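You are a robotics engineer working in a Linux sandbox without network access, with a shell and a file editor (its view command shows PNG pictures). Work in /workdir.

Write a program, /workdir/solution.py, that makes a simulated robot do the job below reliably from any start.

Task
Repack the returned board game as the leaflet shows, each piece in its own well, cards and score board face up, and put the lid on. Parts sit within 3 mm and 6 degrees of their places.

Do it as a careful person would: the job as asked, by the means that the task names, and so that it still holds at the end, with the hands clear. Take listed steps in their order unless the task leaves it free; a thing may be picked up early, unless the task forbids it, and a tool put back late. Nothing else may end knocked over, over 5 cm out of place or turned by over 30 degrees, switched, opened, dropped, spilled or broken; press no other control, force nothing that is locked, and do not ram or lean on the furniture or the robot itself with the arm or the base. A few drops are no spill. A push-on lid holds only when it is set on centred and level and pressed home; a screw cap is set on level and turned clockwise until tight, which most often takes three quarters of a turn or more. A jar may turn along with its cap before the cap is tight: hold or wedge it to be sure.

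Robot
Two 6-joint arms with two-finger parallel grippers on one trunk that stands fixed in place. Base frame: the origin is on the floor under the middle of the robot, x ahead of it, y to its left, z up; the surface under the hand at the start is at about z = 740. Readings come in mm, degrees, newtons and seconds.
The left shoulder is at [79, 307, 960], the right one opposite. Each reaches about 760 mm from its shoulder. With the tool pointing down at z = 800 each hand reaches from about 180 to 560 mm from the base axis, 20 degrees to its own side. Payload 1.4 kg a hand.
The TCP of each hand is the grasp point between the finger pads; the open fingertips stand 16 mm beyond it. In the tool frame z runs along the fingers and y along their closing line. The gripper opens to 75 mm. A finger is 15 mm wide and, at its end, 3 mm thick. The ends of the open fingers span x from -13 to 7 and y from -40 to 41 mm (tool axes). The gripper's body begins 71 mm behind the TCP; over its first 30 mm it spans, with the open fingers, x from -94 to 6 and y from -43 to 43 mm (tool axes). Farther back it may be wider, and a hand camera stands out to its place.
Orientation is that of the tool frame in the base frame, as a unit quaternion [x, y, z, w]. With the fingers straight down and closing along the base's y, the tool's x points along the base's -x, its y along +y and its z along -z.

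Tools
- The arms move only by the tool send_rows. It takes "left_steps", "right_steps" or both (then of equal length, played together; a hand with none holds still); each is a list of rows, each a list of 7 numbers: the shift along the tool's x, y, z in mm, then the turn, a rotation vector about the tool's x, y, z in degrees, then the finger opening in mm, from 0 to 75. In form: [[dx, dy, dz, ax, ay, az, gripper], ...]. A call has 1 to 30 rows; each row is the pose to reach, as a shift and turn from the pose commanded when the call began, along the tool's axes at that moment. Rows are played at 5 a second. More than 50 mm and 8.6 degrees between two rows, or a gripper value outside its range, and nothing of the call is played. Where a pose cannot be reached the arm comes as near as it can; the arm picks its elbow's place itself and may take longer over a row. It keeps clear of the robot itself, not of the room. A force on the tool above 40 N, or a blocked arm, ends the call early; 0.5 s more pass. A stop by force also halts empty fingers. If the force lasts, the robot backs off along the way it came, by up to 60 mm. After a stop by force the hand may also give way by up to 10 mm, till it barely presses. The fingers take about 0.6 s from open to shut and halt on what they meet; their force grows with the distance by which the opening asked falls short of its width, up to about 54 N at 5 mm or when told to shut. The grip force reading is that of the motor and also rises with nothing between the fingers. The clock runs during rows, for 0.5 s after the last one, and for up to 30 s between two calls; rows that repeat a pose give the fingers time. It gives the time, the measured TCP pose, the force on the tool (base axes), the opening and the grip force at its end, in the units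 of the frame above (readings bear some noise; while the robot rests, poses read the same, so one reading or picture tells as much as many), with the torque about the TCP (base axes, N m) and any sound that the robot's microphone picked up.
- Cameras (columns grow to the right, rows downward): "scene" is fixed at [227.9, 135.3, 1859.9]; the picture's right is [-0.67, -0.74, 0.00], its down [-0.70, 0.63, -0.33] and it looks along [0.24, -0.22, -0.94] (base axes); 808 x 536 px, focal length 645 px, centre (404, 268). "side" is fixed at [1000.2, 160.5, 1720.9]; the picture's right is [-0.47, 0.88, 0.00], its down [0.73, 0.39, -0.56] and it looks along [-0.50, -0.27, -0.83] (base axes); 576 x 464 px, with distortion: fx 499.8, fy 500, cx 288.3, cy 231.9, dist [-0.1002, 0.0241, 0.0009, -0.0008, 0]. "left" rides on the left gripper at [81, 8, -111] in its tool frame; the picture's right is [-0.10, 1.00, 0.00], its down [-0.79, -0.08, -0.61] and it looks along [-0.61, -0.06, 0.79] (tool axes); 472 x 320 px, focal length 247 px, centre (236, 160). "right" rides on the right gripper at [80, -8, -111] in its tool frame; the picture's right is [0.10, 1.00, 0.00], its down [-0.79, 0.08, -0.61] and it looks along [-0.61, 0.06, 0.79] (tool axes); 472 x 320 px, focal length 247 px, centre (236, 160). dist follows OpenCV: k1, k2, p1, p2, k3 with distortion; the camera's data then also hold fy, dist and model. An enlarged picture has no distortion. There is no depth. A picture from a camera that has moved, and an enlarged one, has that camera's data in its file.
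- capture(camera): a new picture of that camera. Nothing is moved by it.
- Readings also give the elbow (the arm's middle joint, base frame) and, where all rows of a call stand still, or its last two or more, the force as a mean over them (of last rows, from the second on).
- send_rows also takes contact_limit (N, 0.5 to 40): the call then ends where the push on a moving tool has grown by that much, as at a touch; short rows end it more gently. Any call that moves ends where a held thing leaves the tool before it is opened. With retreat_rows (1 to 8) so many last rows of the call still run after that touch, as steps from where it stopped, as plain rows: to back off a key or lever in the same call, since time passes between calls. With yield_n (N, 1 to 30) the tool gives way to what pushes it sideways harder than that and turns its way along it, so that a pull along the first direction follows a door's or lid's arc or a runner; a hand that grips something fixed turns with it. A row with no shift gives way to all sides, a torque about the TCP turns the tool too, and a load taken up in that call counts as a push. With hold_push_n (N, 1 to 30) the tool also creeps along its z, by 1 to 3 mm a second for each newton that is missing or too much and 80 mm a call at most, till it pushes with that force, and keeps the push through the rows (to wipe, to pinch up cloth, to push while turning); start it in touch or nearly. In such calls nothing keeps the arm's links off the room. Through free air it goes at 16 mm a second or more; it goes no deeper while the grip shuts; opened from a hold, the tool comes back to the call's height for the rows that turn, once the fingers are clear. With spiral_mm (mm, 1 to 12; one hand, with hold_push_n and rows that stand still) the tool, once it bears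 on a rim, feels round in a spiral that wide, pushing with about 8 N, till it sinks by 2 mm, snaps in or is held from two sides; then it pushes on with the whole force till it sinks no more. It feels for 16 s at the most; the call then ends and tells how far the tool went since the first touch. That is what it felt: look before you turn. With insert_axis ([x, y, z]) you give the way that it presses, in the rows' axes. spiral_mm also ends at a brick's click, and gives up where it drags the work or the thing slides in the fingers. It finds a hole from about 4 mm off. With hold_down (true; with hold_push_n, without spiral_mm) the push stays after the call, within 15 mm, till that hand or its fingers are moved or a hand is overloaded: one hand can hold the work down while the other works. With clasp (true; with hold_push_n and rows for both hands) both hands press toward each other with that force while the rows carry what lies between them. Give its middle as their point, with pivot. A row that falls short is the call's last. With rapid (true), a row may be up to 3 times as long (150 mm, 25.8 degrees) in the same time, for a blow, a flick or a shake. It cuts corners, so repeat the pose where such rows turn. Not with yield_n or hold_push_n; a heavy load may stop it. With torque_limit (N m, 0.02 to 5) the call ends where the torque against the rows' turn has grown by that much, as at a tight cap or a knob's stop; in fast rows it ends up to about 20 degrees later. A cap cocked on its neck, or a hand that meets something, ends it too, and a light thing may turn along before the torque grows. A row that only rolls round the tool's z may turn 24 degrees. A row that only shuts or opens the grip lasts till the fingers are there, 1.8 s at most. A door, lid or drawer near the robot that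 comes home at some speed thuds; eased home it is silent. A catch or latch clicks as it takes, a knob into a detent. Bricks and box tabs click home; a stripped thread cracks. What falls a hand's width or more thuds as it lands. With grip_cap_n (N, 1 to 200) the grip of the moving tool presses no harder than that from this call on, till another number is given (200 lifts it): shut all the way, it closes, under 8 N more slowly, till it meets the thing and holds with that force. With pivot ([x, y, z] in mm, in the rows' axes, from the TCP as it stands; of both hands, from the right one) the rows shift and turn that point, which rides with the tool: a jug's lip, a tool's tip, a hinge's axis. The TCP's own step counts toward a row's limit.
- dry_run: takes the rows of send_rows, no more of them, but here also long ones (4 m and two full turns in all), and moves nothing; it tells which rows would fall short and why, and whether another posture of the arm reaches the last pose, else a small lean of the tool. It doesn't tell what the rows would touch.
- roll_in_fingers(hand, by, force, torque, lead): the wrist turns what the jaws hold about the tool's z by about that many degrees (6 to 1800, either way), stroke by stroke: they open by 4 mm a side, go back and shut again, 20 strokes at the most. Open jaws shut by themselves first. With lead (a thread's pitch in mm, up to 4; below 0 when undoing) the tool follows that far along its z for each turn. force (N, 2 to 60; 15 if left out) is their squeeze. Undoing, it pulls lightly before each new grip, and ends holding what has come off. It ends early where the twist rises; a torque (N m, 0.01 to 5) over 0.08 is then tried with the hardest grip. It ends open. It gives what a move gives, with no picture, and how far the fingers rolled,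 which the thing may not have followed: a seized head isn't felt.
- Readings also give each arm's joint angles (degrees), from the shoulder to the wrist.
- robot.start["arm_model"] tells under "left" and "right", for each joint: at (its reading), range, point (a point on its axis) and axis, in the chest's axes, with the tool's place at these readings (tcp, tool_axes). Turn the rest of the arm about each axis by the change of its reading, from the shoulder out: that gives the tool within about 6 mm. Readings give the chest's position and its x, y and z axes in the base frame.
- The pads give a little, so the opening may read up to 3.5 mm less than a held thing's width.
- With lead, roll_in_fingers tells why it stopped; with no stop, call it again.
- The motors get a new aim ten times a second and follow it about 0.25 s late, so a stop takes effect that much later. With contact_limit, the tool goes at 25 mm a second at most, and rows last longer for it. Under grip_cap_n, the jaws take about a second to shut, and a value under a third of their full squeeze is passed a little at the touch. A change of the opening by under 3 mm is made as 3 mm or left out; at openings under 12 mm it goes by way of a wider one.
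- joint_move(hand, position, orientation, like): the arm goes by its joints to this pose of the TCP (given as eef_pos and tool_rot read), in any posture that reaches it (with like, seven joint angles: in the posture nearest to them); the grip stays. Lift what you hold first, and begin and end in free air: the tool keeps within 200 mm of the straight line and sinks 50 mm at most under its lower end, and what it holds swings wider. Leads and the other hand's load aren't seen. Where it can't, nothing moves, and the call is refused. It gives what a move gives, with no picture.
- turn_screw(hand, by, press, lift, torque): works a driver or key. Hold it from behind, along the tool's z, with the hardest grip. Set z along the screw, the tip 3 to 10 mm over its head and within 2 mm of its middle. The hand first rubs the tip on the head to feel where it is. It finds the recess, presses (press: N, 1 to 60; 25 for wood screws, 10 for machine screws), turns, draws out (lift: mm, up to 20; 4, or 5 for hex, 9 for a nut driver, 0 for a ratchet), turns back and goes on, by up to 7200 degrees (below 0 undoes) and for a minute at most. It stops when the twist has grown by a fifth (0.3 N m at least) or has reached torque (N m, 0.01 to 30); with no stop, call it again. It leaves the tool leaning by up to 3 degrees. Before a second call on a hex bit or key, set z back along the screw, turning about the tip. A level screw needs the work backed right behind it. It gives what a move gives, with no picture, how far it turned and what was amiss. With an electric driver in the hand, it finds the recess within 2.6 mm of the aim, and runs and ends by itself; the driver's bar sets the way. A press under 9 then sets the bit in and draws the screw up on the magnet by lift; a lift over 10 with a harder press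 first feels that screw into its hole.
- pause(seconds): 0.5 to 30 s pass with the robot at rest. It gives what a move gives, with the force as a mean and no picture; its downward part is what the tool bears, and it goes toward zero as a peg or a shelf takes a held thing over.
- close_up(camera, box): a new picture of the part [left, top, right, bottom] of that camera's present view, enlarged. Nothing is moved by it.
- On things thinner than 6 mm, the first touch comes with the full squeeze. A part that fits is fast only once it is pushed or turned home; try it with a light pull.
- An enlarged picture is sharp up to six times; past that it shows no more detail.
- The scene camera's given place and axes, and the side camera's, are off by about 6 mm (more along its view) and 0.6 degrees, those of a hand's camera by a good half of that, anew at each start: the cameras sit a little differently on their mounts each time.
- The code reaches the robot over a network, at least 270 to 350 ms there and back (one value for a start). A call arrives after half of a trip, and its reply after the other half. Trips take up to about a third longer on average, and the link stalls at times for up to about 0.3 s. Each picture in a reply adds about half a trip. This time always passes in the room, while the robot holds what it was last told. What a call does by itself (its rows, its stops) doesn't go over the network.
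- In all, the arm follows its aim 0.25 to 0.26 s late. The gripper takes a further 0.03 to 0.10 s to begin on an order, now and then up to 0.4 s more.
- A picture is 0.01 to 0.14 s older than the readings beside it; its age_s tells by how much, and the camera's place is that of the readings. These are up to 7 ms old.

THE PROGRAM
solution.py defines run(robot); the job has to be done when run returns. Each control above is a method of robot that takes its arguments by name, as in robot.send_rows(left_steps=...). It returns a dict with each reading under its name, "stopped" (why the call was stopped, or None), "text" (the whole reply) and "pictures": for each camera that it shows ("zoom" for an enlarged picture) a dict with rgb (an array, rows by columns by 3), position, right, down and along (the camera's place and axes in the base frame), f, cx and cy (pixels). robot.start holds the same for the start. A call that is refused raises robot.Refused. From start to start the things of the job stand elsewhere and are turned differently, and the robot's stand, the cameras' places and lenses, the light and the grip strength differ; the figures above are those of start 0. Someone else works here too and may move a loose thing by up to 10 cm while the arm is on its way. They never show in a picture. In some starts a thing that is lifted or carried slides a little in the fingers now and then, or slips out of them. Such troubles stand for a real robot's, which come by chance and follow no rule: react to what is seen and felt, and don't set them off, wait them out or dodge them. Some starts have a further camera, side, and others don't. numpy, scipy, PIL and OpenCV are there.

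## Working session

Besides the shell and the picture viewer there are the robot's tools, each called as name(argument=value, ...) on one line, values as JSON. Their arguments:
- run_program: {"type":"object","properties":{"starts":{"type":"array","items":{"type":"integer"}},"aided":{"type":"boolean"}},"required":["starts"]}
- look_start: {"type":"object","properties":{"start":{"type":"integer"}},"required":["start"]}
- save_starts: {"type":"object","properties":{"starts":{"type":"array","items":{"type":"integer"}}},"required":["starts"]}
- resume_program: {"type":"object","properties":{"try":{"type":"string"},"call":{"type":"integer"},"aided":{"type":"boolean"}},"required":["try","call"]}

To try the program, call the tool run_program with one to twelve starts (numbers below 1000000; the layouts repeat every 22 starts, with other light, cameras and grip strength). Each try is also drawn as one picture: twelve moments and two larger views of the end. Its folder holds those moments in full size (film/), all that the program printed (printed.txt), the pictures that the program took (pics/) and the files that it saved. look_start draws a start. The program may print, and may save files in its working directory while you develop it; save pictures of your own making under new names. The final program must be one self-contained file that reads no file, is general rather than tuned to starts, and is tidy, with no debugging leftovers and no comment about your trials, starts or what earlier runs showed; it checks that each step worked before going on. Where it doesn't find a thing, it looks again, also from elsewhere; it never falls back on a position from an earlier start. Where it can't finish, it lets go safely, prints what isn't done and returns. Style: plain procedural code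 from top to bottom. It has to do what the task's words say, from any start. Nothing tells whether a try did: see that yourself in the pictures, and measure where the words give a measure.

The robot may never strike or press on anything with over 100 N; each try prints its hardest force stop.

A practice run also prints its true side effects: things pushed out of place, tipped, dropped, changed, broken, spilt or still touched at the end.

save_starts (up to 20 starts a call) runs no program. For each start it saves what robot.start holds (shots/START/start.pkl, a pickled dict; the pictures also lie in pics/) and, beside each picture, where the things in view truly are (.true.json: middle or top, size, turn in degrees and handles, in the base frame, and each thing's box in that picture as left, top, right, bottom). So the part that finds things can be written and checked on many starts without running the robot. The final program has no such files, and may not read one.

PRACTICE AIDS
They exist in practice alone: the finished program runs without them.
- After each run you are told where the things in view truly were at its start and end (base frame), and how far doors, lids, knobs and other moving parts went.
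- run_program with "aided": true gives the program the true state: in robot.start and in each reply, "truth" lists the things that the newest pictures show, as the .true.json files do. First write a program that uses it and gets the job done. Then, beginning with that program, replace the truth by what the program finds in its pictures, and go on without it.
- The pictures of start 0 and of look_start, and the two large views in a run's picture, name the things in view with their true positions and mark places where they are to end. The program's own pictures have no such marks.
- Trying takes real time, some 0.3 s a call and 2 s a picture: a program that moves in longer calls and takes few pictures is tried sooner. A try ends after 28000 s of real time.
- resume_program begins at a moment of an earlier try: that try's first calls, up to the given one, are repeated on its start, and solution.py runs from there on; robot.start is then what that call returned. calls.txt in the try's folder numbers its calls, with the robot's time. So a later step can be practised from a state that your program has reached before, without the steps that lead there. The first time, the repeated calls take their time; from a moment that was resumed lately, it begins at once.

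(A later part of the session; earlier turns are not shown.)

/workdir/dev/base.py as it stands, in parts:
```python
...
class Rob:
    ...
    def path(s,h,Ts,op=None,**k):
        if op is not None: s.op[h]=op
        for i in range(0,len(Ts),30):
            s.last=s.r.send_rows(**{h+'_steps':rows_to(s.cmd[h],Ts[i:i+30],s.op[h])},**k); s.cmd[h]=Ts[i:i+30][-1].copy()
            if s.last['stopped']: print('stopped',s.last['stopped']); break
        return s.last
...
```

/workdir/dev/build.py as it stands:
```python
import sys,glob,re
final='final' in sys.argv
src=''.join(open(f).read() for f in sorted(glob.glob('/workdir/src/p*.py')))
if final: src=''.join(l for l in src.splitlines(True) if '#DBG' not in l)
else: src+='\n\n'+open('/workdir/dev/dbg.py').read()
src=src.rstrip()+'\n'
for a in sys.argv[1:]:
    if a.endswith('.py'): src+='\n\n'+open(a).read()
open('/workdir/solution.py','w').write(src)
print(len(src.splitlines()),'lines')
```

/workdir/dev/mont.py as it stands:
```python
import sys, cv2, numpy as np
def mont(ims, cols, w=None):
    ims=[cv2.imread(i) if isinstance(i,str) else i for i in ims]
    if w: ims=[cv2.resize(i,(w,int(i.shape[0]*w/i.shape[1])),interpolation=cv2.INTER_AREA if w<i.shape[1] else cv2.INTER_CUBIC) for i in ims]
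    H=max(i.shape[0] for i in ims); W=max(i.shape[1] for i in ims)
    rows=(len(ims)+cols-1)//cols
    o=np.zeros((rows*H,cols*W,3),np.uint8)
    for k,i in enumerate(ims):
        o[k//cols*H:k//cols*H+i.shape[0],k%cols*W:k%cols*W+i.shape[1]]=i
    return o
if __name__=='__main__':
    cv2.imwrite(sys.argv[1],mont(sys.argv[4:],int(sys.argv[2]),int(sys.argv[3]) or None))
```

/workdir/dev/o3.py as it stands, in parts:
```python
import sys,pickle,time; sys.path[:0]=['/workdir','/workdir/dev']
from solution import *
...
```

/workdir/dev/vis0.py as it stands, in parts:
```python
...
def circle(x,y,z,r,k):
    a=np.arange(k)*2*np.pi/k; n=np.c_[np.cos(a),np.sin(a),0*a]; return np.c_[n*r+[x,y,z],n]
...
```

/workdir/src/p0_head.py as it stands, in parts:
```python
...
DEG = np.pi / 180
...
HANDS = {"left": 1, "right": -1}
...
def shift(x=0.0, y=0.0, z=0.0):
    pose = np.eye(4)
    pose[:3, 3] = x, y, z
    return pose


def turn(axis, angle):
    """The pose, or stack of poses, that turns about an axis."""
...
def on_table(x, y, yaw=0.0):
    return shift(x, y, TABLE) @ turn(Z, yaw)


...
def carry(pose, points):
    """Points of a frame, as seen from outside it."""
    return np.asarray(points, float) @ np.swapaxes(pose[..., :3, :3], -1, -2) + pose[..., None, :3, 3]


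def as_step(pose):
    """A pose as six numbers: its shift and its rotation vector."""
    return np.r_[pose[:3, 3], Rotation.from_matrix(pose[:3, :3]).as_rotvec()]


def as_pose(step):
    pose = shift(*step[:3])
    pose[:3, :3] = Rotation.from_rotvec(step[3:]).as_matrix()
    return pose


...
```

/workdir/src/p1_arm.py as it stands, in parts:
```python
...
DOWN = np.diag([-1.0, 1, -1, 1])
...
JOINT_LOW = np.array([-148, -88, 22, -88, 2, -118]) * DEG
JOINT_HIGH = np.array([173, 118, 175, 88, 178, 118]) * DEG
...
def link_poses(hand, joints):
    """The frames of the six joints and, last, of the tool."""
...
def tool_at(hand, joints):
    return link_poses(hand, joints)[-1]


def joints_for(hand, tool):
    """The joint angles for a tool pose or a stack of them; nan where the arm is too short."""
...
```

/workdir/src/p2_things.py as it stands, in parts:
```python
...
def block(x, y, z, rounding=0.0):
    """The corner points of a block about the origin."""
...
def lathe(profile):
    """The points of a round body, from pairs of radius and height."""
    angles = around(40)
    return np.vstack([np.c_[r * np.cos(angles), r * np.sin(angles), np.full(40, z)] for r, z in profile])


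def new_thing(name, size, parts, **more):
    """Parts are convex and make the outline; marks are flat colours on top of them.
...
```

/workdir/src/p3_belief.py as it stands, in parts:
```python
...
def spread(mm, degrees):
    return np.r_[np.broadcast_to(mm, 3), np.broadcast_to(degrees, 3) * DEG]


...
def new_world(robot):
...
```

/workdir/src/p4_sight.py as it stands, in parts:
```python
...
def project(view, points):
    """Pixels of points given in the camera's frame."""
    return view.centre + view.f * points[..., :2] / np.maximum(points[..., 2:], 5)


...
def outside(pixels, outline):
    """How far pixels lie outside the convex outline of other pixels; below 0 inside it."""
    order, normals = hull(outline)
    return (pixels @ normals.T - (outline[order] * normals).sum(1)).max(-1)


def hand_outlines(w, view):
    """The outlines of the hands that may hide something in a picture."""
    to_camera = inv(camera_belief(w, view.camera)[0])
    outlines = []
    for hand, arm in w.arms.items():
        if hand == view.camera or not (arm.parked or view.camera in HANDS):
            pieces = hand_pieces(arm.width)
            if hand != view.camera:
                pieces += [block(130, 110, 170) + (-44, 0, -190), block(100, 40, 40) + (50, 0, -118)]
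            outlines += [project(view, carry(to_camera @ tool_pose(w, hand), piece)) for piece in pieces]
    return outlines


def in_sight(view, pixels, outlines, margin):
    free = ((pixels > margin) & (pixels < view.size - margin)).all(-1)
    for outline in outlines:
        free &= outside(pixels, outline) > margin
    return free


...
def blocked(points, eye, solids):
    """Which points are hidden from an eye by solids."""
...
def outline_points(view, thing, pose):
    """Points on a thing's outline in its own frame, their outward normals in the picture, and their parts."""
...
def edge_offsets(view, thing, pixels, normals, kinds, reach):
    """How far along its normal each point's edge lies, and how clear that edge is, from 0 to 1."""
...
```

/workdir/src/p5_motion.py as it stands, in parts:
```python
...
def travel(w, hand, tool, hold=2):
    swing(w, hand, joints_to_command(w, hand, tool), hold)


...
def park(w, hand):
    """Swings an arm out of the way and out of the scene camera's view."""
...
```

```bash
cd /workdir; tail -n +28 runs/017_start11/log.txt | cut -c1-150 | sed 's/  */ /g'
```

```text
 fit 14 left box f247 n628 share 0.87 step [-10.72 -2.63 -12.68] [-0.36 1.83 0.5 ] chi 1.0 
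 fit 15 left box f247 n546 share 0.96 step [ 2.24 0.63 -0.2 ] [-0.94 -1.3 -0.32] chi 2.1 
 fit 16 left box f247 n549 share 0.94 step [4.99 4.05 4.36] [ 0.25 -0.54 0.39] chi 1.6 
 fit 17 left box f247 n686 share 0.96 step [ 1.98 -0.1 0.99] [ 0.17 -0.41 0.12] chi 1.0 
 fit 18 left box f247 n642 share 0.85 step [2.02 0.68 0.63] [ 0.14 -0.25 0.01] chi 1.0 
 fit 19 left box f247 n567 share 0.88 step [-1.97 3.05 -2.25] [-0.06 0.52 0.27] chi 1.9 
 fit 20 right box f247 n631 share 0.89 step [-5.97 14.28 4.44] [ 1.96 -0.62 2.24] chi 1.7 
 fit 21 right box f247 n444 share 0.84 step [ 1.74 -2.67 -9.79] [-0.38 -0.87 0.01] chi 2.7 
 fit 22 right box f247 n481 share 0.86 step [-0.28 0.56 0.21] [-0.11 -0.09 -0.01] chi 0.6 
 fit 23 right box f247 n589 share 0.90 step [-0.72 -1.31 -0.12] [-0.06 0.2 -0.02] chi 0.8 
 fit 24 right box f247 n596 share 0.95 step [-0.09 -1.83 -2.58] [-0.16 0.13 0.09] chi 1.5 
 fit 25 right box f247 n644 share 0.86 step [ 2.01 -1.33 1.37] [-0.07 -0.21 -0.12] chi 1.3 
 fit 26 left box f247 n630 share 0.87 step [-0.21 0.55 0.45] [0.54 0.09 0.08] chi 0.2 
 fit 27 left box f247 n552 share 0.96 step [ 0.62 -0.88 0.23] [-0.51 -0.1 -0.14] chi 1.0 
 fit 28 left box f247 n548 share 0.94 step [1.53 1.39 0.85] [-0.09 0. 0.07] chi 0.7 
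 fit 29 left box f247 n686 share 0.96 step [-0.09 -1.68 0.16] [ 0.04 -0.15 0.08] chi 0.9 
 fit 30 left box f247 n640 share 0.86 step [1.62 0.48 0.46] [ 0.13 -0.17 -0.02] chi 0.8 
 fit 31 left box f247 n566 share 0.88 step [-1.66 2.12 -2.03] [-0.16 0.43 0.23] chi 1.6 
 fit 32 right box f247 n618 share 0.90 step [ 1.18 -0.41 1.68] [ 0.09 0.13 -0.18] chi 0.3 
 fit 33 right box f247 n451 share 0.82 step [-0.25 0.45 -3.18] [-0.05 -0.25 -0.01] chi 1.1 
 fit 34 right box f247 n481 share 0.86 step [-0.46 0.89 -0.26] [-0.12 -0.07 0.08] chi 0.7 
 fit 35 right box f247 n587 share 0.90 step [-1.43 -0.74 -1.2 ] [-0.06 0.16 0.07] chi 0.9 
 fit 36 right box f247 n595 share 0.96 step [ 0.96 -1.9 -1.63] [-0.16 0.02 0.02] chi 1.2 
 fit 37 right box f247 n642 share 0.86 step [ 1.62 -1.44 0.93] [-0.1 -0.21 -0.11] chi 1.2 
 fit 38 left None f717 n106 share 0.02 step [0.08 5.1 0.53] [-0.43 0.09 -0.62] chi 6.9 REJECT
 fit 39 left None f627 n109 share 0.73 step [-2.03 0.51 2.28] [ 0.02 -0.18 -0.33] chi 3.9 
 fit 40 left None f705 n106 share 0.57 step [-0.19 0.04 -0.27] [-0.04 -0.05 -0.01] chi 1.6 
 fit 41 left None f613 n108 share 0.63 step [-0.03 -0.03 0.14] [-0.01 -0.06 -0.08] chi 1.0 
 fit 42 right None f687 n107 share 0.06 step [ 0.13 -3.68 1.87] [0.12 0.01 0.41] chi 4.8 REJECT
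 fit 43 right None f596 n109 share 0.71 step [-1.51 -0.15 4.47] [ 0.13 -0.18 -0.21] chi 3.5 
 fit 44 right None f665 n106 share 0.66 step [-0.29 0. -0.3 ] [ 0.02 -0.07 -0.04] chi 2.2 
 fit 45 right None f575 n109 share 0.72 step [ 0.07 -0. 0.18] [ 0.03 -0.1 -0.03] chi 1.1 
 fit 46 scene box f2392 n707 share 0.91 step [-0.85 -0.91 0.43] [-0.16 0.21 0.1 ] chi 0.8 
search left purple cards [688. 300. 749.] -> purple cards 0.86 [('purple cards', 0.86)]
 fit 47 left purple cards f1435 n123 share 1.00 step [-1.08 -0.36 0.34] [ 0.06 -0.08 -0.04] chi 0.3 
search left orange cards [646. 384. 749.] -> orange cards 0.94 [('orange cards', 0.94)]
 fit 48 left orange cards f1259 n85 share 0.88 step [0.18 0.41 0.07] [ 0.1 -0.03 -1.57] chi 0.5 
left off [ 0.84 -0.44 -0.38 0.59 1.23 0.29] base [ 1.63 4.3 -0.56 -0.11 -0.53 -0.21] mount [ 80.85 6.59 -112.52] given [ 81.34 8.33 -111.
right off [ 0.06 0.69 -0.22 2.79 0.66 2.8 ] base [ 5.6 -1.96 2.15 -0.47 -0.84 0.02] mount [ 74.62 -10.02 -106.99] given [ 80.95 -7.47 -109
 box (array([516.48, 117.94, 740.02]), np.float64(1.7), np.float64(1.0)) 
 lid (array([ 581.04, -323.63, 756.03]), np.float64(-93.8), np.float64(1.0)) 
 orange cards (array([650.63, 384.06, 748.99]), np.float64(-1.6), np.float64(1.0)) 
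 purple cards (array([691.07, 296.81, 749. ]), np.float64(169.4), np.float64(1.0)) 
 tub (array([387.63, 308.9 , 752.99]), np.float64(0.1), np.float64(1.0)) 
 timer (array([659.52, 179.62, 774.98]), np.float64(1.8), np.float64(1.0)) 
 first die (array([458.94, -0.54, 749. ]), np.float64(80.3), np.float64(1.0)) 
 second die (array([518.96, -23.81, 748.99]), np.float64(9.7), np.float64(1.0)) 
 green pawn (array([361.11, 103.82, 756. ]), np.float64(-0.1), np.float64(1.0)) 
 red pawn (array([586.87, 286.89, 756. ]), np.float64(2.7), np.float64(1.0)) 
 blue pawn (array([359.94, 141.34, 756. ]), np.float64(3.8), np.float64(1.0)) 
 yellow pawn (array([505.43, 429.06, 756. ]), np.float64(9.6), np.float64(1.0)) 
 score board (array([ 454.04, -101.61, 745.99]), np.float64(-166.2), np.float64(1.0)) 
leaflet (array([886.16, 3.18, 890. ]), np.float64(-2.0), array([150. , 225.98, 150. ]))
real 59.01736092567444
match orange cards 0.77 [0. 0. 0.01]
 fit 49 left orange cards f742 n124 share 0.98 step [-0.83 -0.75 0.35] [ 0.03 0.04 -1.65] chi 0.5 
match orange cards 0.7 [ 2.27 -2.27 -0.01]
 fit 50 left orange cards f814 n124 share 0.99 step [-2.53 0.92 0.78] [-0.07 0.28 -1.7 ] chi 1.8 
match purple cards 0.87 [0. 0. 0.01]
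 fit 51 left purple cards f895 n125 share 0.97 step [ 0.01 0.23 -0.17] [-0.17 0.22 -0.35] chi 1.3 
match purple cards 0.85 [ 0. -2.27 -0.02]
 fit 52 left purple cards f808 n118 share 0.97 step [-1.45 -0.1 0.4 ] [-0.05 0.64 -0.22] chi 3.7 
match tub 0.96 [3. 0. 0.01]
 fit 53 left tub f929 n114 share 1.00 step [-0.33 0.52 -0.37] [-0.03 0.02 0.11] chi 0.4 
match tub 0.62 [ 3. -3. 0.02]
 fit 54 left tub f967 n158 share 0.72 step [-0.41 -1.06 -0.74] [ 0.09 -0.19 1.25] chi 1.3 
match timer 0.49 [3.67 4.58 0.02]
 fit 55 left timer f779 n154 share 0.93 step [-0.06 -1.16 -0.19] [-0.16 -0.24 0.31] chi 1.8 
match timer 0.26 [ 9.17 -5.5 0.06]
 fit 56 left timer f641 n117 share 0.97 step [-8.67 2.78 1.94] [-0.05 -0.51 9.06] chi 2.9 
match first die 0.64 [ 1.5 0. -0. ]
 fit 57 right first die f1148 n145 share 0.50 step [ 1.05 -0.9 -1.56] [-0.32 0.17 5.33] chi 1.9 
match first die 0.6 [8.25 6.75 0.04]
 fit 58 right first die f1232 n153 share 0.92 step [-6.46 -3.13 1.81] [ 0.1 -0.15 4.77] chi 1.8 
match second die 0.69 [3.75 0. 0.01]
 fit 59 right second die f1205 n154 share 1.00 step [ 1.16 0.38 -0.99] [ 0.34 0.12 -6.28] chi 2.1 
match second die 0.61 [3.75 4.5 0.03]
 fit 60 right second die f1232 n152 share 0.97 step [-2.89 -1.7 0.97] [-0.01 -0.16 -7.44] chi 1.7 
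match green pawn 0.91 [1.5 0.75 0. ]
 fit 61 left green pawn f1397 n101 share 1.00 step [0.62 0.24 0.18] [-0.01 -0.02 0.42] chi 0.2 
 play left t=222 err [1.03 1.16 2.63] F [2.9, -3.7, -2.4] None clock: 221.9
left_eef_pos: [311.1, 105.1, 802.1]
left_tool_rot: [0.15, 0.944, 0.035, 0.291]
left_wrist_force: [2.9, -3.7, -2.4]
left_moment: [0.07, 0.1, -0.05]
left_gripper_width: 70.2
left_finger_for
match green pawn 0.62 [ 4.5 -0.75 -0.01]
 fit 62 left green pawn f1054 n179 share 0.75 step [-2.45 0.27 3.28] [-0.14 -0.28 -0.43] chi 3.2 
 play left t=224 err [ 5.29 -6.17 5.12] F [-2.2, 3.1, -0.6] None 
 play left t=227 err [ 18. -116.07 38.73] F [-3.5, 1.2, 0.0] None clock: 226.9
left_eef_pos: [583.5, 186.9, 857.6]
left_tool_rot: [0.346, 0.929, 0.068, 0.113]
left_wrist_force: [-3.5, 1.2, 0.0]
left_moment: [0.04, -0.02, 0.01]
left_gripper_width: 70.2
left_finger_fo
match red pawn 0.0 [-14.25 -14.25 0. ]
 play left t=230 err [ 14.46 -108.13 40.78] F [11.1, -0.4, -0.2] None 
match red pawn 0.0 [14.25 -6.75 0. ]
 fit 63 left red pawn f1361 n49 share 0.00 step [ 0. 0. -0.] [-0. -0. 0.] chi 0.0 REJECT
 play left t=235 err [-15.5 -72.17 -5.45] F [-2.4, 5.5, 2.6] None 
match blue pawn 0.87 [ 1.5 1.5 -0. ]
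 fit 64 left blue pawn f1182 n155 share 0.80 step [ 0.04 -0.85 0.89] [ 0.03 -0.04 -0.15] chi 0.9 
 play left t=237 err [-27.19 -66.11 -22.25] F [-1.9, 6.2, 1.9] None 
 play left t=242 err [ -6.15 -64.14 7.6 ] F [-0.7, -0.5, -1.8] None 
match blue pawn 0.8 [ 3. -1.5 -0.03]
 fit 65 left blue pawn f801 n188 share 0.79 step [0.02 0.43 0.66] [-0.1 -0.02 -0.16] chi 1.0 
 play left t=244 err [-14.6 -70.14 -2.99] F [-3.6, 3.7, 0.4] None 
 play left t=248 err [ 29.57 -105.52 58.58] F [-12.2, 4.4, 0.2] None 
match yellow pawn 0.94 [ 1.5 2.25 -0. ]
 fit 66 left yellow pawn f1467 n159 share 0.87 step [0.02 0.27 0.44] [0.17 0.03 1.18] chi 0.8 
 play left t=252 err [ 38.79 -99.06 70.1 ] F [-1.3, -1.1, -2.8] None 
match yellow pawn 0.0 [-14.25 -14.25 -0. ]
 play left t=257 err [ 86.67 -54.31 50.89] F [2.2, 1.8, 3.0] None clock: 257.0
left_eef_pos: [181.8, 444.9, 1072.0]
left_tool_rot: [-0.419, 0.901, 0.044, 0.103]
left_wrist_force: [2.2, 1.8, 3.0]
left_moment: [0.02, -0.08, -0.05]
left_gripper_width: 70.2
left_finger_
match score board 0.75 [2.5 0. 0. ]
 fit 67 right score board f517 n154 share 1.00 step [-1.52 -1.11 1.08] [-0.01 0.05 -0.04] chi 1.1 
match score board 0.71 [5. 2.5 0. ]
 fit 68 right score board f604 n129 share 0.98 step [-3.93 -0.62 0.83] [ 0.28 -0.06 0.44] chi 1.4 
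match lid 0.7 [ 2.5 -2.5 0. ]
 fit 69 right lid f355 n109 share 0.50 step [0.39 0.69 0.41] [ 0.02 -0.16 -1.22] chi 0.6 
match lid 0.45 [ 2.5 -2.5 0. ]
 fit 70 right lid f405 n114 share 0.45 step [0.95 3.02 0.17] [-0.23 0.08 -0.66] chi 1.0 REJECT
left off [ 0.74 -0.27 -0.8 1.04 1.13 0.11] base [ 2.49 3.57 -3.08 -0.03 -0.52 -0.19] mount [ 81.16 6.53 -112.3 ] given [ 81.34 8.33 -111.
right off [-0.01 0.69 -0.28 3.07 0.73 2.74] base [ 6.71 -1.01 0.06 -0.46 -0.83 0. ] mount [ 74.67 -10.04 -106.96] given [ 80.95 -7.47 -109
 box (array([518.04, 117.75, 739.86]), np.float64(1.7), np.float64(1.0)) 
 lid (array([ 585.8 , -327.96, 756.03]), np.float64(-93.0), np.float64(1.0)) 
 orange cards (array([651.24, 382.58, 749.05]), np.float64(-1.8), np.float64(1.0)) 
 purple cards (array([692.73, 295.72, 749.14]), np.float64(169.1), np.float64(1.0)) 
 tub (array([394.84, 306.07, 752.9 ]), np.float64(1.2), np.float64(1.0)) 
 timer (array([662.93, 181.19, 774.98]), np.float64(9.1), np.float64(1.0)) 
 first die (array([463.66, 3.07, 749.02]), np.float64(79.9), np.float64(1.0)) 
 second die (array([524.27, -20.94, 749.01]), np.float64(7.7), np.float64(1.0)) 
 green pawn (array([365. , 104.48, 756.1 ]), np.float64(-0.4), np.float64(1.0)) 
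 red pawn (array([586.87, 265.89, 756. ]), np.float64(-0.0), np.float64(1.0)) 
 blue pawn (array([364.32, 141.26, 756.05]), np.float64(-0.1), np.float64(1.0)) 
 yellow pawn (array([492.86, 416.84, 756. ]), np.float64(-0.0), np.float64(1.0)) 
 score board (array([ 456.1 , -101.81, 746.07]), np.float64(-165.7), np.float64(1.0)) 
leaflet (array([886.16, 3.18, 890. ]), np.float64(-2.0), array([150. , 225.98, 150. ]))
real 104.8360104560852
```

```bash
cd /workdir; ls runs/017_start11; grep -n "22[0-9]\.[0-9]" runs/017_start11/calls.txt | cut -c1-420 | head; python dev/mont.py v/a.png 5 300 runs/017_start11/dbg/00{38,39,40,41,45,49,50,52,53,54,55,56,57,58,60,61,62,64,65,66,67,68,69,70}.jpg
```

```text
calls.txt
dbg
film
film.png
log.txt
pics
printed.txt
solution.py
116:116 221.9 s send_rows
117:117 222.2 s close_up
118:118 224.2 s send_rows
119:119 226.9 s send_rows
120:120 227.2 s close_up
```

View /workdir/v/a.png

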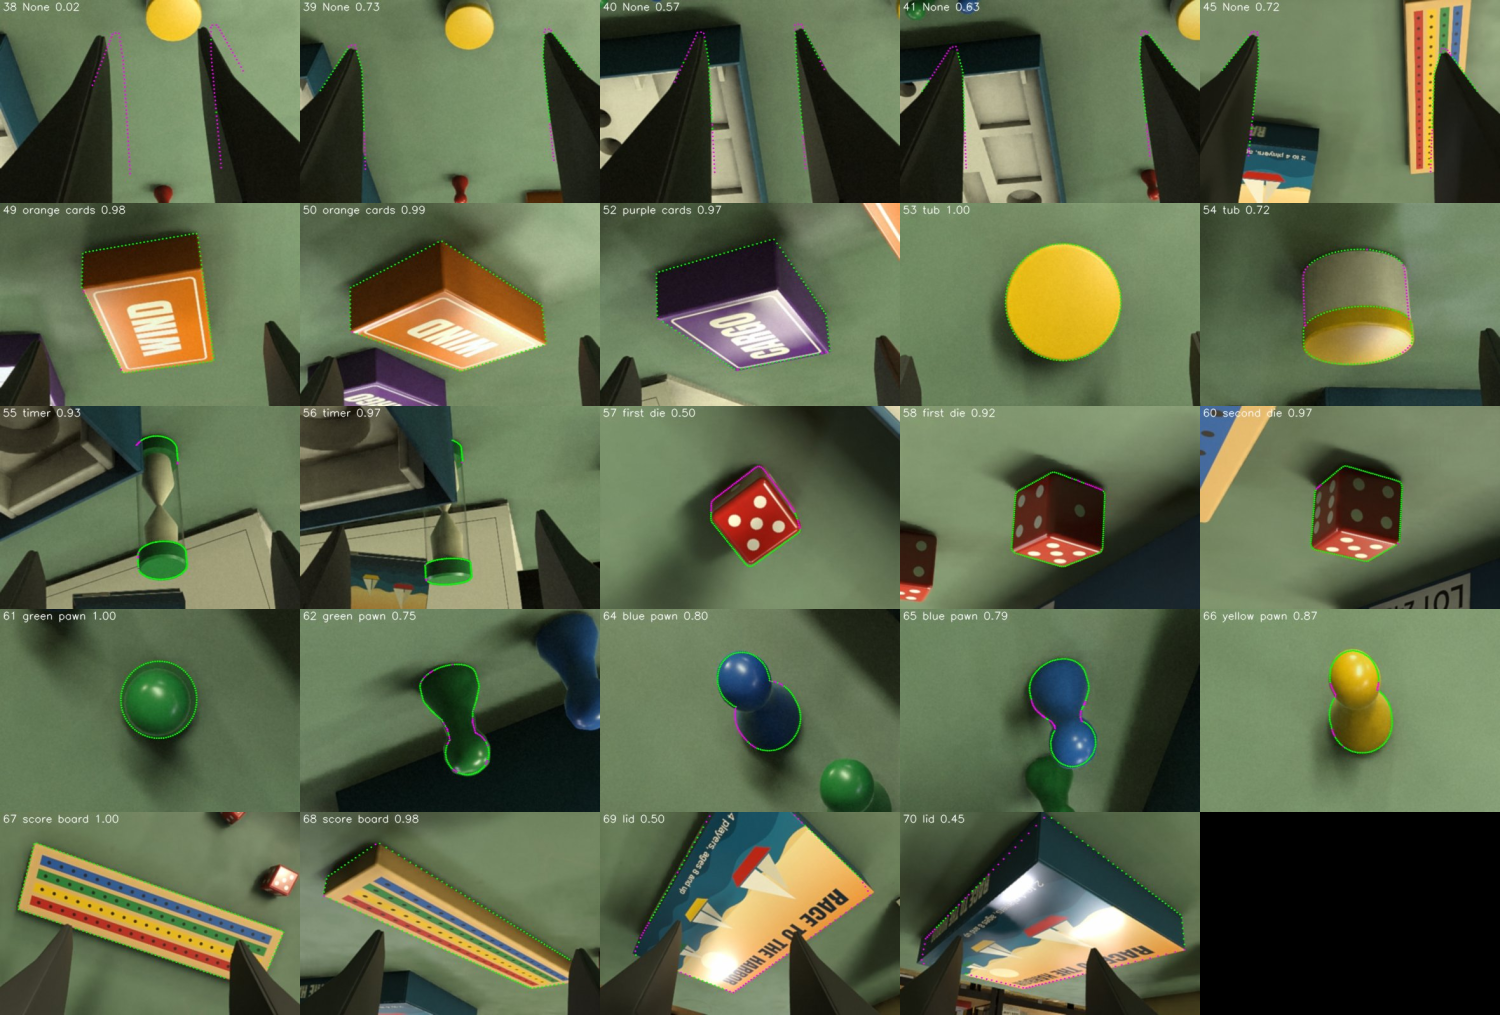

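```bash
cd /workdir; cat > solution.py <<'E'
def run(robot):
    print({k:v for k,v in robot.start.items() if k not in('pictures','arm_model','text') and not k.startswith('right') and 'chest' not in k})
    print([l for l in robot.start['text'].splitlines() if not l.startswith(('left_','right_','chest'))])
E
```

```text
(no output)
```

resume_program(try="017_start11", call=116)

```text
start 11: the program ran to its end; ended at 222 s after 0 calls; force stops 0; side effects: none; picture: runs/018_start11/film.png
truly, at the start (base frame, mm): blue game box middle [519.0, 119.0, 764.0], turned 2.0 degrees; game pawn middle [366.0, 105.0, 756.0], turned 101.0 degrees; game pawn middle [590.0, 290.0, 756.0], turned -174.0 degrees; game pawn middle [364.0, 143.0, 756.0], turned -118.0 degrees; game pawn middle [507.0, 432.0, 756.0], turned -82.0 degrees; game die middle [524.0, -22.0, 749.0], turned -171.0 degrees; game die middle [464.0, 2.0, 749.0], turned -99.0 degrees; sand timer middle [663.0, 184.0, 775.0], turned 65.0 degrees; token tub middle [390.0, 310.0, 753.0], turned 86.0 degrees; card pack middle [650.0, 384.0, 749.0], turned 179.0 degrees; card pack middle [691.0, 298.0, 749.0], turned 170.0 degrees; score board middle [460.0, -99.0, 746.0], turned -166.0 degrees; picture lid middle [588.0, -320.0, 756.0], turned -93.0 degrees
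truly, at the end (base frame, mm): blue game box middle [519.0, 119.0, 764.0], turned 2.0 degrees; game pawn middle [366.0, 105.0, 756.0], turned 101.0 degrees; game pawn middle [590.0, 290.0, 756.0], turned -174.0 degrees; game pawn middle [364.0, 143.0, 756.0], turned -118.0 degrees; game pawn middle [507.0, 432.0, 756.0], turned -82.0 degrees; game die middle [524.0, -22.0, 749.0], turned -171.0 degrees; game die middle [464.0, 2.0, 749.0], turned -99.0 degrees; sand timer middle [663.0, 184.0, 775.0], turned 65.0 degrees; token tub middle [390.0, 310.0, 753.0], turned 86.0 degrees; card pack middle [650.0, 384.0, 749.0], turned 179.0 degrees; card pack middle [691.0, 298.0, 749.0], turned 170.0 degrees; score board middle [460.0, -99.0, 746.0], turned -166.0 degrees; picture lid middle [588.0, -320.0, 756.0], turned -93.0 degrees
{'stopped': None, 'clock': 221.9, 'left_eef_pos': [311.2, 105.3, 802.4], 'left_tool_rot': [0.15, 0.944, 0.035, 0.291], 'left_wrist_force': [2.5, -4.6, -1.4], 'left_moment': [0.05, 0.08, -0.02], 'left_gripper_width': 70.2, 'left_finger_force': 0.1, 'left_joint angles': [46.7, 13.0, 0.0, 138.5, 2.8, 113.2, 23.3], 'left_elbow': [114.1, 241.8, 1217.0], 'left hand out of reach, approached as far as the arm can': "row 18 (row 18: the arm would meet the robot's body; short by 2.0 mm and 3.0 degrees)", "left joints allow a turn about the tool's z of": [150.0, 0.0]}
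['clock: 221.9', "left hand out of reach, approached as far as the arm can: row 18 (row 18: the arm would meet the robot's body; short by 2.0 mm and 3.0 degrees)", "left joints allow a turn about the tool's z of: [150.0, 0.0]"]
```

```bash
cd /workdir; cat > dev/run_b.py <<'E'
def run(robot):
    w=new_world(robot)
    for h in HANDS: park(w,h)
    h='left'; rng=np.random.default_rng(0); out=[]
    travel(w,h,on_table(400,300)@shift(z=150)@DOWN); c=w.arms[h].command
    while len(out)<900:
        T=shift(rng.uniform(150,520),rng.uniform(-200,500),rng.uniform(750,950))@turn(Z,rng.uniform(-np.pi,np.pi))@turn(Y,-rng.uniform(-35,65)*DEG)@turn(X,rng.uniform(-15,15)*DEG)@DOWN
        q=joints_for(h,T)
        if not (np.isfinite(q).all() and (q>JOINT_LOW+2*DEG).all() and (q<JOINT_HIGH-2*DEG).all()): continue
        if q[2]<95*DEG and rng.random()<.8: continue
        q0=joints_for(h,c); rows=[(as_step(inv(c)@tool_at(h,q0+(q-q0)*k/6))/spread(1,1)).tolist()+[75] for k in range(1,7)]
        r=robot.dry_run(left_steps=rows); out.append((q,r['text']))
    _pickle.dump(out,open('dry.pkl','wb'))
E
python dev/build.py dev/run_b.py
```

```text
1292 lines
```

run_program(starts=[11])

```text
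start 11: the program ran to its end; ended at 307 s after 903 calls; force stops 0; side effects: none; picture: runs/019_start11/film.png
truly, at the start (base frame, mm): blue game box middle [519.0, 119.0, 764.0], turned 2.0 degrees; game pawn middle [366.0, 105.0, 756.0], turned 101.0 degrees; game pawn middle [590.0, 290.0, 756.0], turned -174.0 degrees; game pawn middle [364.0, 143.0, 756.0], turned -118.0 degrees; game pawn middle [507.0, 432.0, 756.0], turned -82.0 degrees; game die middle [524.0, -22.0, 749.0], turned -171.0 degrees; game die middle [464.0, 2.0, 749.0], turned -99.0 degrees; sand timer middle [663.0, 184.0, 775.0], turned 65.0 degrees; token tub middle [390.0, 310.0, 753.0], turned 86.0 degrees; card pack middle [650.0, 384.0, 749.0], turned 179.0 degrees; card pack middle [691.0, 298.0, 749.0], turned 170.0 degrees; score board middle [460.0, -99.0, 746.0], turned -166.0 degrees; picture lid middle [588.0, -320.0, 756.0], turned -93.0 degrees
truly, at the end (base frame, mm): blue game box middle [519.0, 119.0, 764.0], turned 2.0 degrees; game pawn middle [366.0, 105.0, 756.0], turned 101.0 degrees; game pawn middle [590.0, 290.0, 756.0], turned -174.0 degrees; game pawn middle [364.0, 143.0, 756.0], turned -118.0 degrees; game pawn middle [507.0, 432.0, 756.0], turned -82.0 degrees; game die middle [524.0, -22.0, 749.0], turned -171.0 degrees; game die middle [464.0, 2.0, 749.0], turned -99.0 degrees; sand timer middle [663.0, 184.0, 775.0], turned 65.0 degrees; token tub middle [390.0, 310.0, 753.0], turned 86.0 degrees; card pack middle [650.0, 384.0, 749.0], turned 179.0 degrees; card pack middle [691.0, 298.0, 749.0], turned 170.0 degrees; score board middle [460.0, -99.0, 746.0], turned -166.0 degrees; picture lid middle [588.0, -320.0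, 756.0], turned -93.0 degrees
```

```bash
cd /workdir; cat > dev/o6.py <<'E'
import sys,pickle,re,collections; sys.path[:0]=['/workdir','/workdir/dev']
from solution import *
D=pickle.load(open('runs/019_start11/dry.pkl','rb'))
cn=collections.Counter(re.sub(r'[-\d.]+','#',t)[:330] for q,t in D)
for t,n in cn.most_common(7): print(n,repr(t))
E
python dev/o6.py
```

```text
723 'every row is in reach'
65 "left hand would fall short: row # (row #: the arm would meet the robot's body; short by # mm and # degrees; no clear posture reaches the last pose from here; it does with the tool turned by [#, #, #] degrees about the base axes)"
44 "left hand would fall short: row # (row #: the arm would meet the robot's body; short by # mm and # degrees; no clear posture reaches the last pose from here)"
42 "left hand would fall short: row #, # (row #: the arm would meet the robot's body; short by # mm and # degrees; no clear posture reaches the last pose from here)"
18 "left hand would fall short: row #, # (row #: the arm would meet the robot's body; short by # mm and # degrees; no clear posture reaches the last pose from here; it does with the tool turned by [#, #, #] degrees about the base axes)"
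4 "left hand would fall short: row #, #, # (row #: the arm would meet the robot's body; short by # mm and # degrees; no clear posture reaches the last pose from here)"
3 'left hand would fall short: row # (row #: joint # at its end (# is at the shoulder); short by # mm and # degrees; another posture of the arm reaches the last pose)'
```

```bash
cd /workdir; cat >> dev/o6.py <<'E'
import matplotlib
E
python -c "import matplotlib" 2>&1 | tail -1; cat > dev/o6.py <<'E'
import sys,pickle,re,collections; sys.path[:0]=['/workdir','/workdir/dev']
from solution import *
from mont import mont
D=pickle.load(open('runs/019_start11/dry.pkl','rb'))
Q=np.array([q for q,t in D]); bad=np.array(['body' in t for q,t in D])
P=np.array([[p[:3,3] for p in link_poses('left',q)] for q in Q]); T=np.array([tool_at('left',q) for q in Q])
def sc(x,y,lab):
    im=np.full((360,360,3),255,np.uint8); lo=np.array([x.min(),y.min()]); hi=np.array([x.max(),y.max()])
    for a,b,k in zip(x,y,bad): cv2.circle(im,(int(10+340*(a-lo[0])/(hi[0]-lo[0])),int(350-320*(b-lo[1])/(hi[1]-lo[1]))),2,(0,0,255) if k else (0,160,0),-1)
    cv2.putText(im,'%s x%d..%d y%d..%d'%(lab,lo[0],hi[0],lo[1],hi[1]),(2,14),0,.42,(0,0,0),1); return im
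if __name__=='__main__':
    q=Q/DEG; cam=carry(T,[(80,0,-111)])[:,0]
    cv2.imwrite('v/a.png',mont([sc(q[:,2],q[:,3],'q2,q3'),sc(q[:,3],q[:,5],'q3,q5'),sc(q[:,3],q[:,4],'q3,q4'),sc(q[:,1],q[:,2],'q1,q2'),sc(P[:,3,0],P[:,3,1],'wrist3 xy'),sc(P[:,4,0],P[:,4,1],'wrist4 xy'),sc(T[:,0,3],T[:,1,3],'tcp xy'),sc(cam[:,0],cam[:,1],'cam xy')],4))
E
python dev/o6.py
```

```text
ModuleNotFoundError: No module named 'matplotlib'
```

View /workdir/v/a.png

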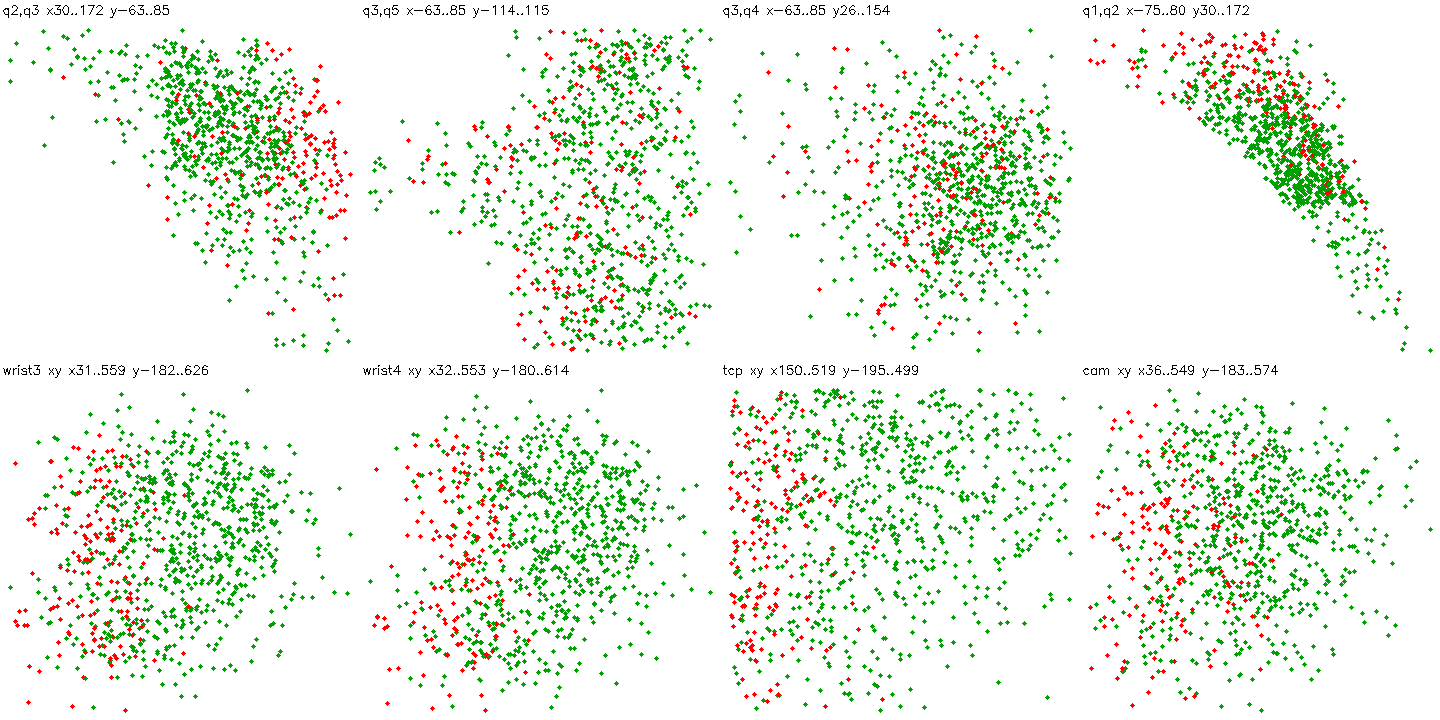

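```bash
cd /workdir; cat > dev/o7.py <<'E'
import sys; sys.path[:0]=['/workdir','/workdir/dev']
from o6 import *
from scipy.optimize import differential_evolution as de
pts=np.array([(80,0,-111),(-44,0,-166),(-44,0,-95),(0,0,0),(-80,0,-60)],float); W=np.concatenate([carry(T,pts),P[:,3:4]],1)
def gap(p):
    a,b,c,d=p[:4]; r=p[4:]
    g1=norm(np.maximum(W[...,[0,2]]-(a,b),0),axis=-1); 
    g2=np.hypot(norm(W[...,:2]-(60,300),axis=-1),np.maximum(W[...,2]-d,0))-c
    return (np.minimum(g1,g2)-r).min(1)
def loss(p):
    g=gap(p); return np.where(bad,np.logaddexp(0,g/4)*1,np.logaddexp(0,-g/4)).clip(0,6).sum()
o=de(loss,[(100,200),(740,1100),(0,120),(850,1100)]+[(0,120)]*6,seed=0,maxiter=150,tol=1e-3); g=gap(o.x)
print(o.x.round(),o.fun,'bad with gap>0',np.sort(g[bad&(g>0)]).round(),'good with gap<0',np.sort(g[~bad&(g<0)]).round())
for k in np.where(bad&(g>12))[0][:12]: print((Q[k]/DEG).round(),T[k][:3,3].round(),W[k,1].round(),W[k,0].round(),g[k].round(),D[k][1][27:36])
E
python dev/o7.py
```

```text
[182. 869.  76. 988.   2.  11.  56.   9.   4.   6.] 97.84694349759738 bad with gap>0 [ 0.  1.  1.  2.  2.  2.  5.  5.  6. 11. 13.] good with gap<0 [-56. -42. -17. -16. -14. -12. -11. -10.  -9.  -9.  -9.  -8.  -4.  -4.  -3.  -2.  -2.  -2.  -2.  -2.  -2.  -1.  -0.  -0.]
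[ 56.  23. 123.   4.  45. -57.] [207. -77. 828.] [255.  15. 965.] [282.  38. 834.] 13.0  row 6 (r
```

```bash
cd /workdir; cat > dev/o8.py <<'E'
import sys,pickle; sys.path[:0]=['/workdir','/workdir/dev']
from solution import *
from mont import mont
from scipy.optimize import least_squares
def load(f):
    d=pickle.load(open(f,'rb')); d['view'].rgb=d['view'].rgb.astype(np.float32); return d
def fitmodel(ds,make,p0,sig,rounds=3,fixed=False):
    p=np.array(p0,float); poses=[d['pose'] for d in ds]
    for it in range(rounds):
        E=[]
        for d,T in zip(ds,poses):
            t=make(p,d); v=d['view']; pts,nr,kd=outline_points(v,t,T); px=project(v,carry(T,pts))
            k=in_sight(v,px,d['outlines'] if t.name else [],4)&~blocked(carry(d['camera']@T,pts),d['camera'][:3,3],d['solids'])
            o,c=edge_offsets(v,t,px[k],nr[k],kd[k],[10,6,4,3][min(it,3)]); E.append((px[k]+o[:,None]*nr[k])[c>.5])
        def f(x):
            r=[(x[:len(p)]-p0)/sig*.3]
            for i,(d,T,e) in enumerate(zip(ds,poses,E)):
                s=x[len(p)+6*(0 if fixed else i):][:6]; t=make(x[:len(p)],d); P=T@as_pose(s)
                r+=[np.min([outside(e,project(d['view'],carry(P,q))) for q,_ in t.parts],0), as_step(inv(d['pose'])@P)/(spread(3,.5))*.5]
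            return np.concatenate(r)
        o=least_squares(f,np.r_[p,np.zeros(6*len(ds))],loss='cauchy',f_scale=.6,max_nfev=25,x_scale=np.r_[np.ones(len(p)),np.tile(spread(1,1),len(ds))]); p=o.x[:len(p)]
        poses=[T@as_pose(o.x[len(p)+6*(0 if fixed else i):][:6]) for i,T in enumerate(poses)]
        print(p.round(2),np.median(np.abs(o.fun)).round(2))
    ims=[]
    for d,T in zip(ds,poses):
        im=d['view'].rgb[...,::-1].astype(np.uint8).copy(); im=np.clip(255*(im/255.)**.7,0,255).astype(np.uint8); pts,nr,kd=outline_points(d['view'],make(p,d),T)
        for u in project(d['view'],carry(T,pts)): cv2.circle(im,(int(u[0]*4-2),int(u[1]*4-2)),2,(255,0,255),-1,cv2.LINE_AA,2)
        ims.append(im)
    return p,ims,poses
if __name__=='__main__':
    R='runs/017_start11/dbg/00%d.pkl'
    def pawn(p,d):
        c=d['name'].split()[0]; zs=[-16,-14,-11,-7,-3,1,4.5]; pr=list(zip(p[:7],zs)); r=p[7]
        head=[(r*np.sin(a),16-p[8]-p[8]*np.cos(a)) for a in np.linspace(.3,np.pi,12)]
        return new_thing(d['name'],(18,18,32),[(lathe(pr[:3]),c)]+[(lathe(pr[k:k+2]),c) for k in range(2,6)]+[(lathe(head),c)])
    p,a,_=fitmodel([load(R%k) for k in (61,62,64,65,66)],pawn,[9,9,8.6,6.7,4.8,4,4,6.5,6.5],np.array([.1]+[1]*8))
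    def tub(p,d): return new_thing('tub',(36,36,26),[(lathe([(18,p[0]),(18,13-p[1]),(18-p[1],13)]),'yellow'),(lathe([(p[2],-13),(p[3],p[0])]),'grey')])
    p,b,_=fitmodel([load(R%k) for k in (53,54)],tub,[7,.7,17.4,17.4],np.ones(4))
    def die(p,d): return new_thing('die',(18,18,18),[(block(18,18,18,p[0]),'red')])
    p,c,_=fitmodel([load(R%k) for k in (58,59,60)],die,[1.5],np.ones(1))
    cv2.imwrite('v/a.png',mont([i[:,100:400] for i in a+b+c],5))
E
python dev/o8.py
```

```text
[8.66 8.81 8.84 6.32 4.98 4.79 4.24 6.91 7.65] 0.3
[8.64 8.81 8.85 6.42 5.   4.82 4.29 6.94 7.68] 0.26
[8.62 8.79 8.81 6.21 4.98 4.78 4.25 6.9  7.62] 0.26
[ 5.79  1.27 17.36 17.85] 0.2
[ 5.61  1.32 17.35 17.83] 0.19
[ 5.55  1.31 17.36 17.81] 0.19
[1.67] 0.16
[1.68] 0.15
[1.68] 0.15
```

View /workdir/v/a.png

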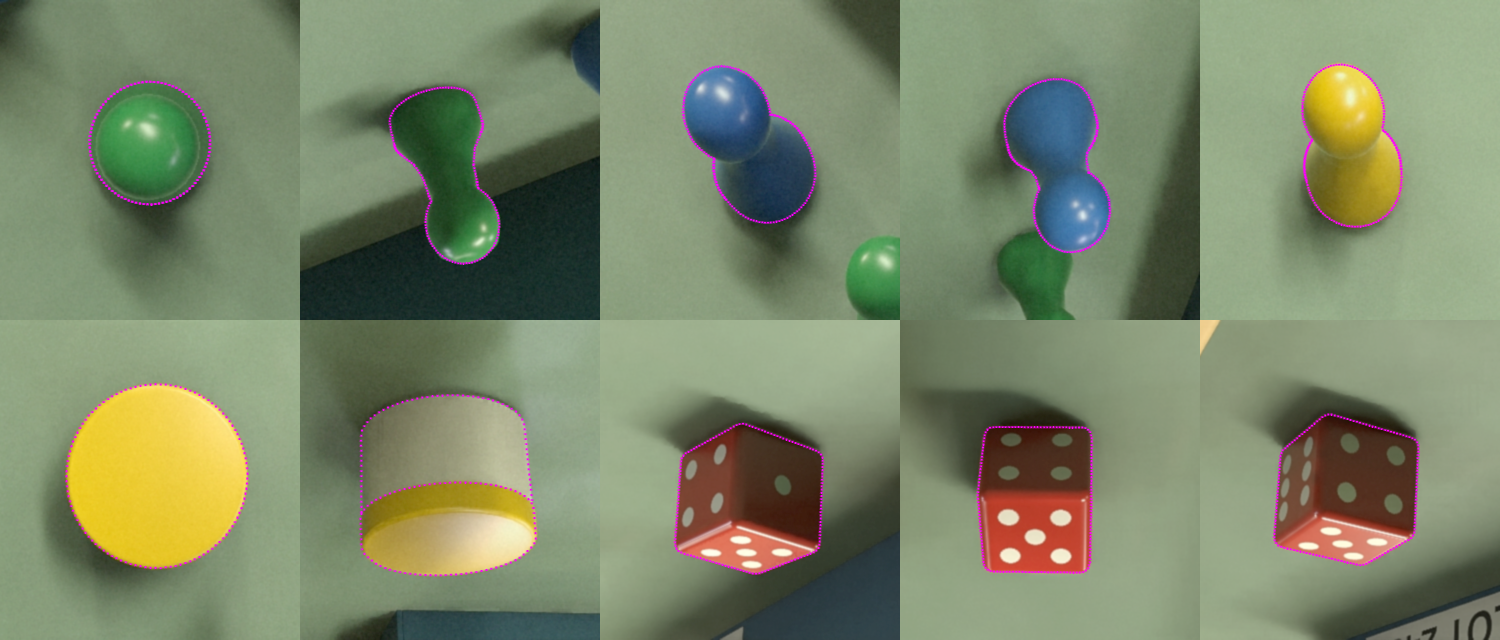

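```bash
cd /workdir; cat > dev/o9.py <<'E'
import sys; sys.path[:0]=['/workdir','/workdir/dev']
from o8 import *
R='runs/017_start11/dbg/00%d.pkl'
def fing(p,d):
    h=d['view'].camera; o=d['width'][h]+p[7]
    def piece(sl,side): return np.array([(x,side*(o/2+y),z) for z,f,b,t,i in sl for x in (b,f) for y in (i,t)])
    tip=[(16,p[0],-4.5,p[1],0),(11,p[2],-9.3,p[3],0),(0,p[4],-20,p[5],0),(-12,7,-32,p[6],0),(-30,p[8],-50,p[9],0)]
    return new_thing(None,(40,40,40),[(piece(tip[:4],s),'dark') for s in (1,-1)]+[(piece(tip[3:],s),None) for s in (1,-1)])
ims=[]
for ks in ((39,40,41),(43,44,45)):
    ds=[load(R%k) for k in ks]
    for d in ds: d['pose']=ds[-1]['pose']
    p,a,T=fitmodel(ds,fing,[2,2,5,3,7,4.3,6.3,0,7,12],np.array([2,1,2,1,.3,1,1,.5,1,1]),4,True); ims+=a; print(inv(T[0])[:3,3],ds[0]['width'])
cv2.imwrite('v/a.png',mont(ims,3))
E
python dev/o9.py
```

```text
[ 4.33  2.    7.64  3.83  7.    4.3   5.68  0.31  1.65 11.25] 0.34
[ 9.69  2.41 -3.    8.72  7.    4.3   5.64  0.34  7.   12.  ] 0.31
[10.32  2.23 -2.81  8.91  7.    4.3   5.9   0.32  7.   12.  ] 0.3
[ 9.58  2.45 -3.98  9.21  7.    4.3   5.68  0.29  7.15 12.12] 0.32
[  62.11    6.69 -124.69] {'left': 70.2, 'right': 75.0}
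[ 5.91  2.    9.18  3.35  6.87  5.56  6.29  0.43  7.75 12.71] 0.31
[ 8.91  3.    9.47  3.24  7.13  5.53  6.22  0.43  7.07 12.07] 0.31
[ 9.57  2.71  9.49  3.27  7.35  5.43  6.23  0.42  7.09 12.1 ] 0.32
[ 9.48  2.79  9.31  3.31  7.31  5.42  6.25  0.38  7.   12.  ] 0.33
[  58.65   -9.81 -117.49] {'left': 70.2, 'right': 70.4}
```

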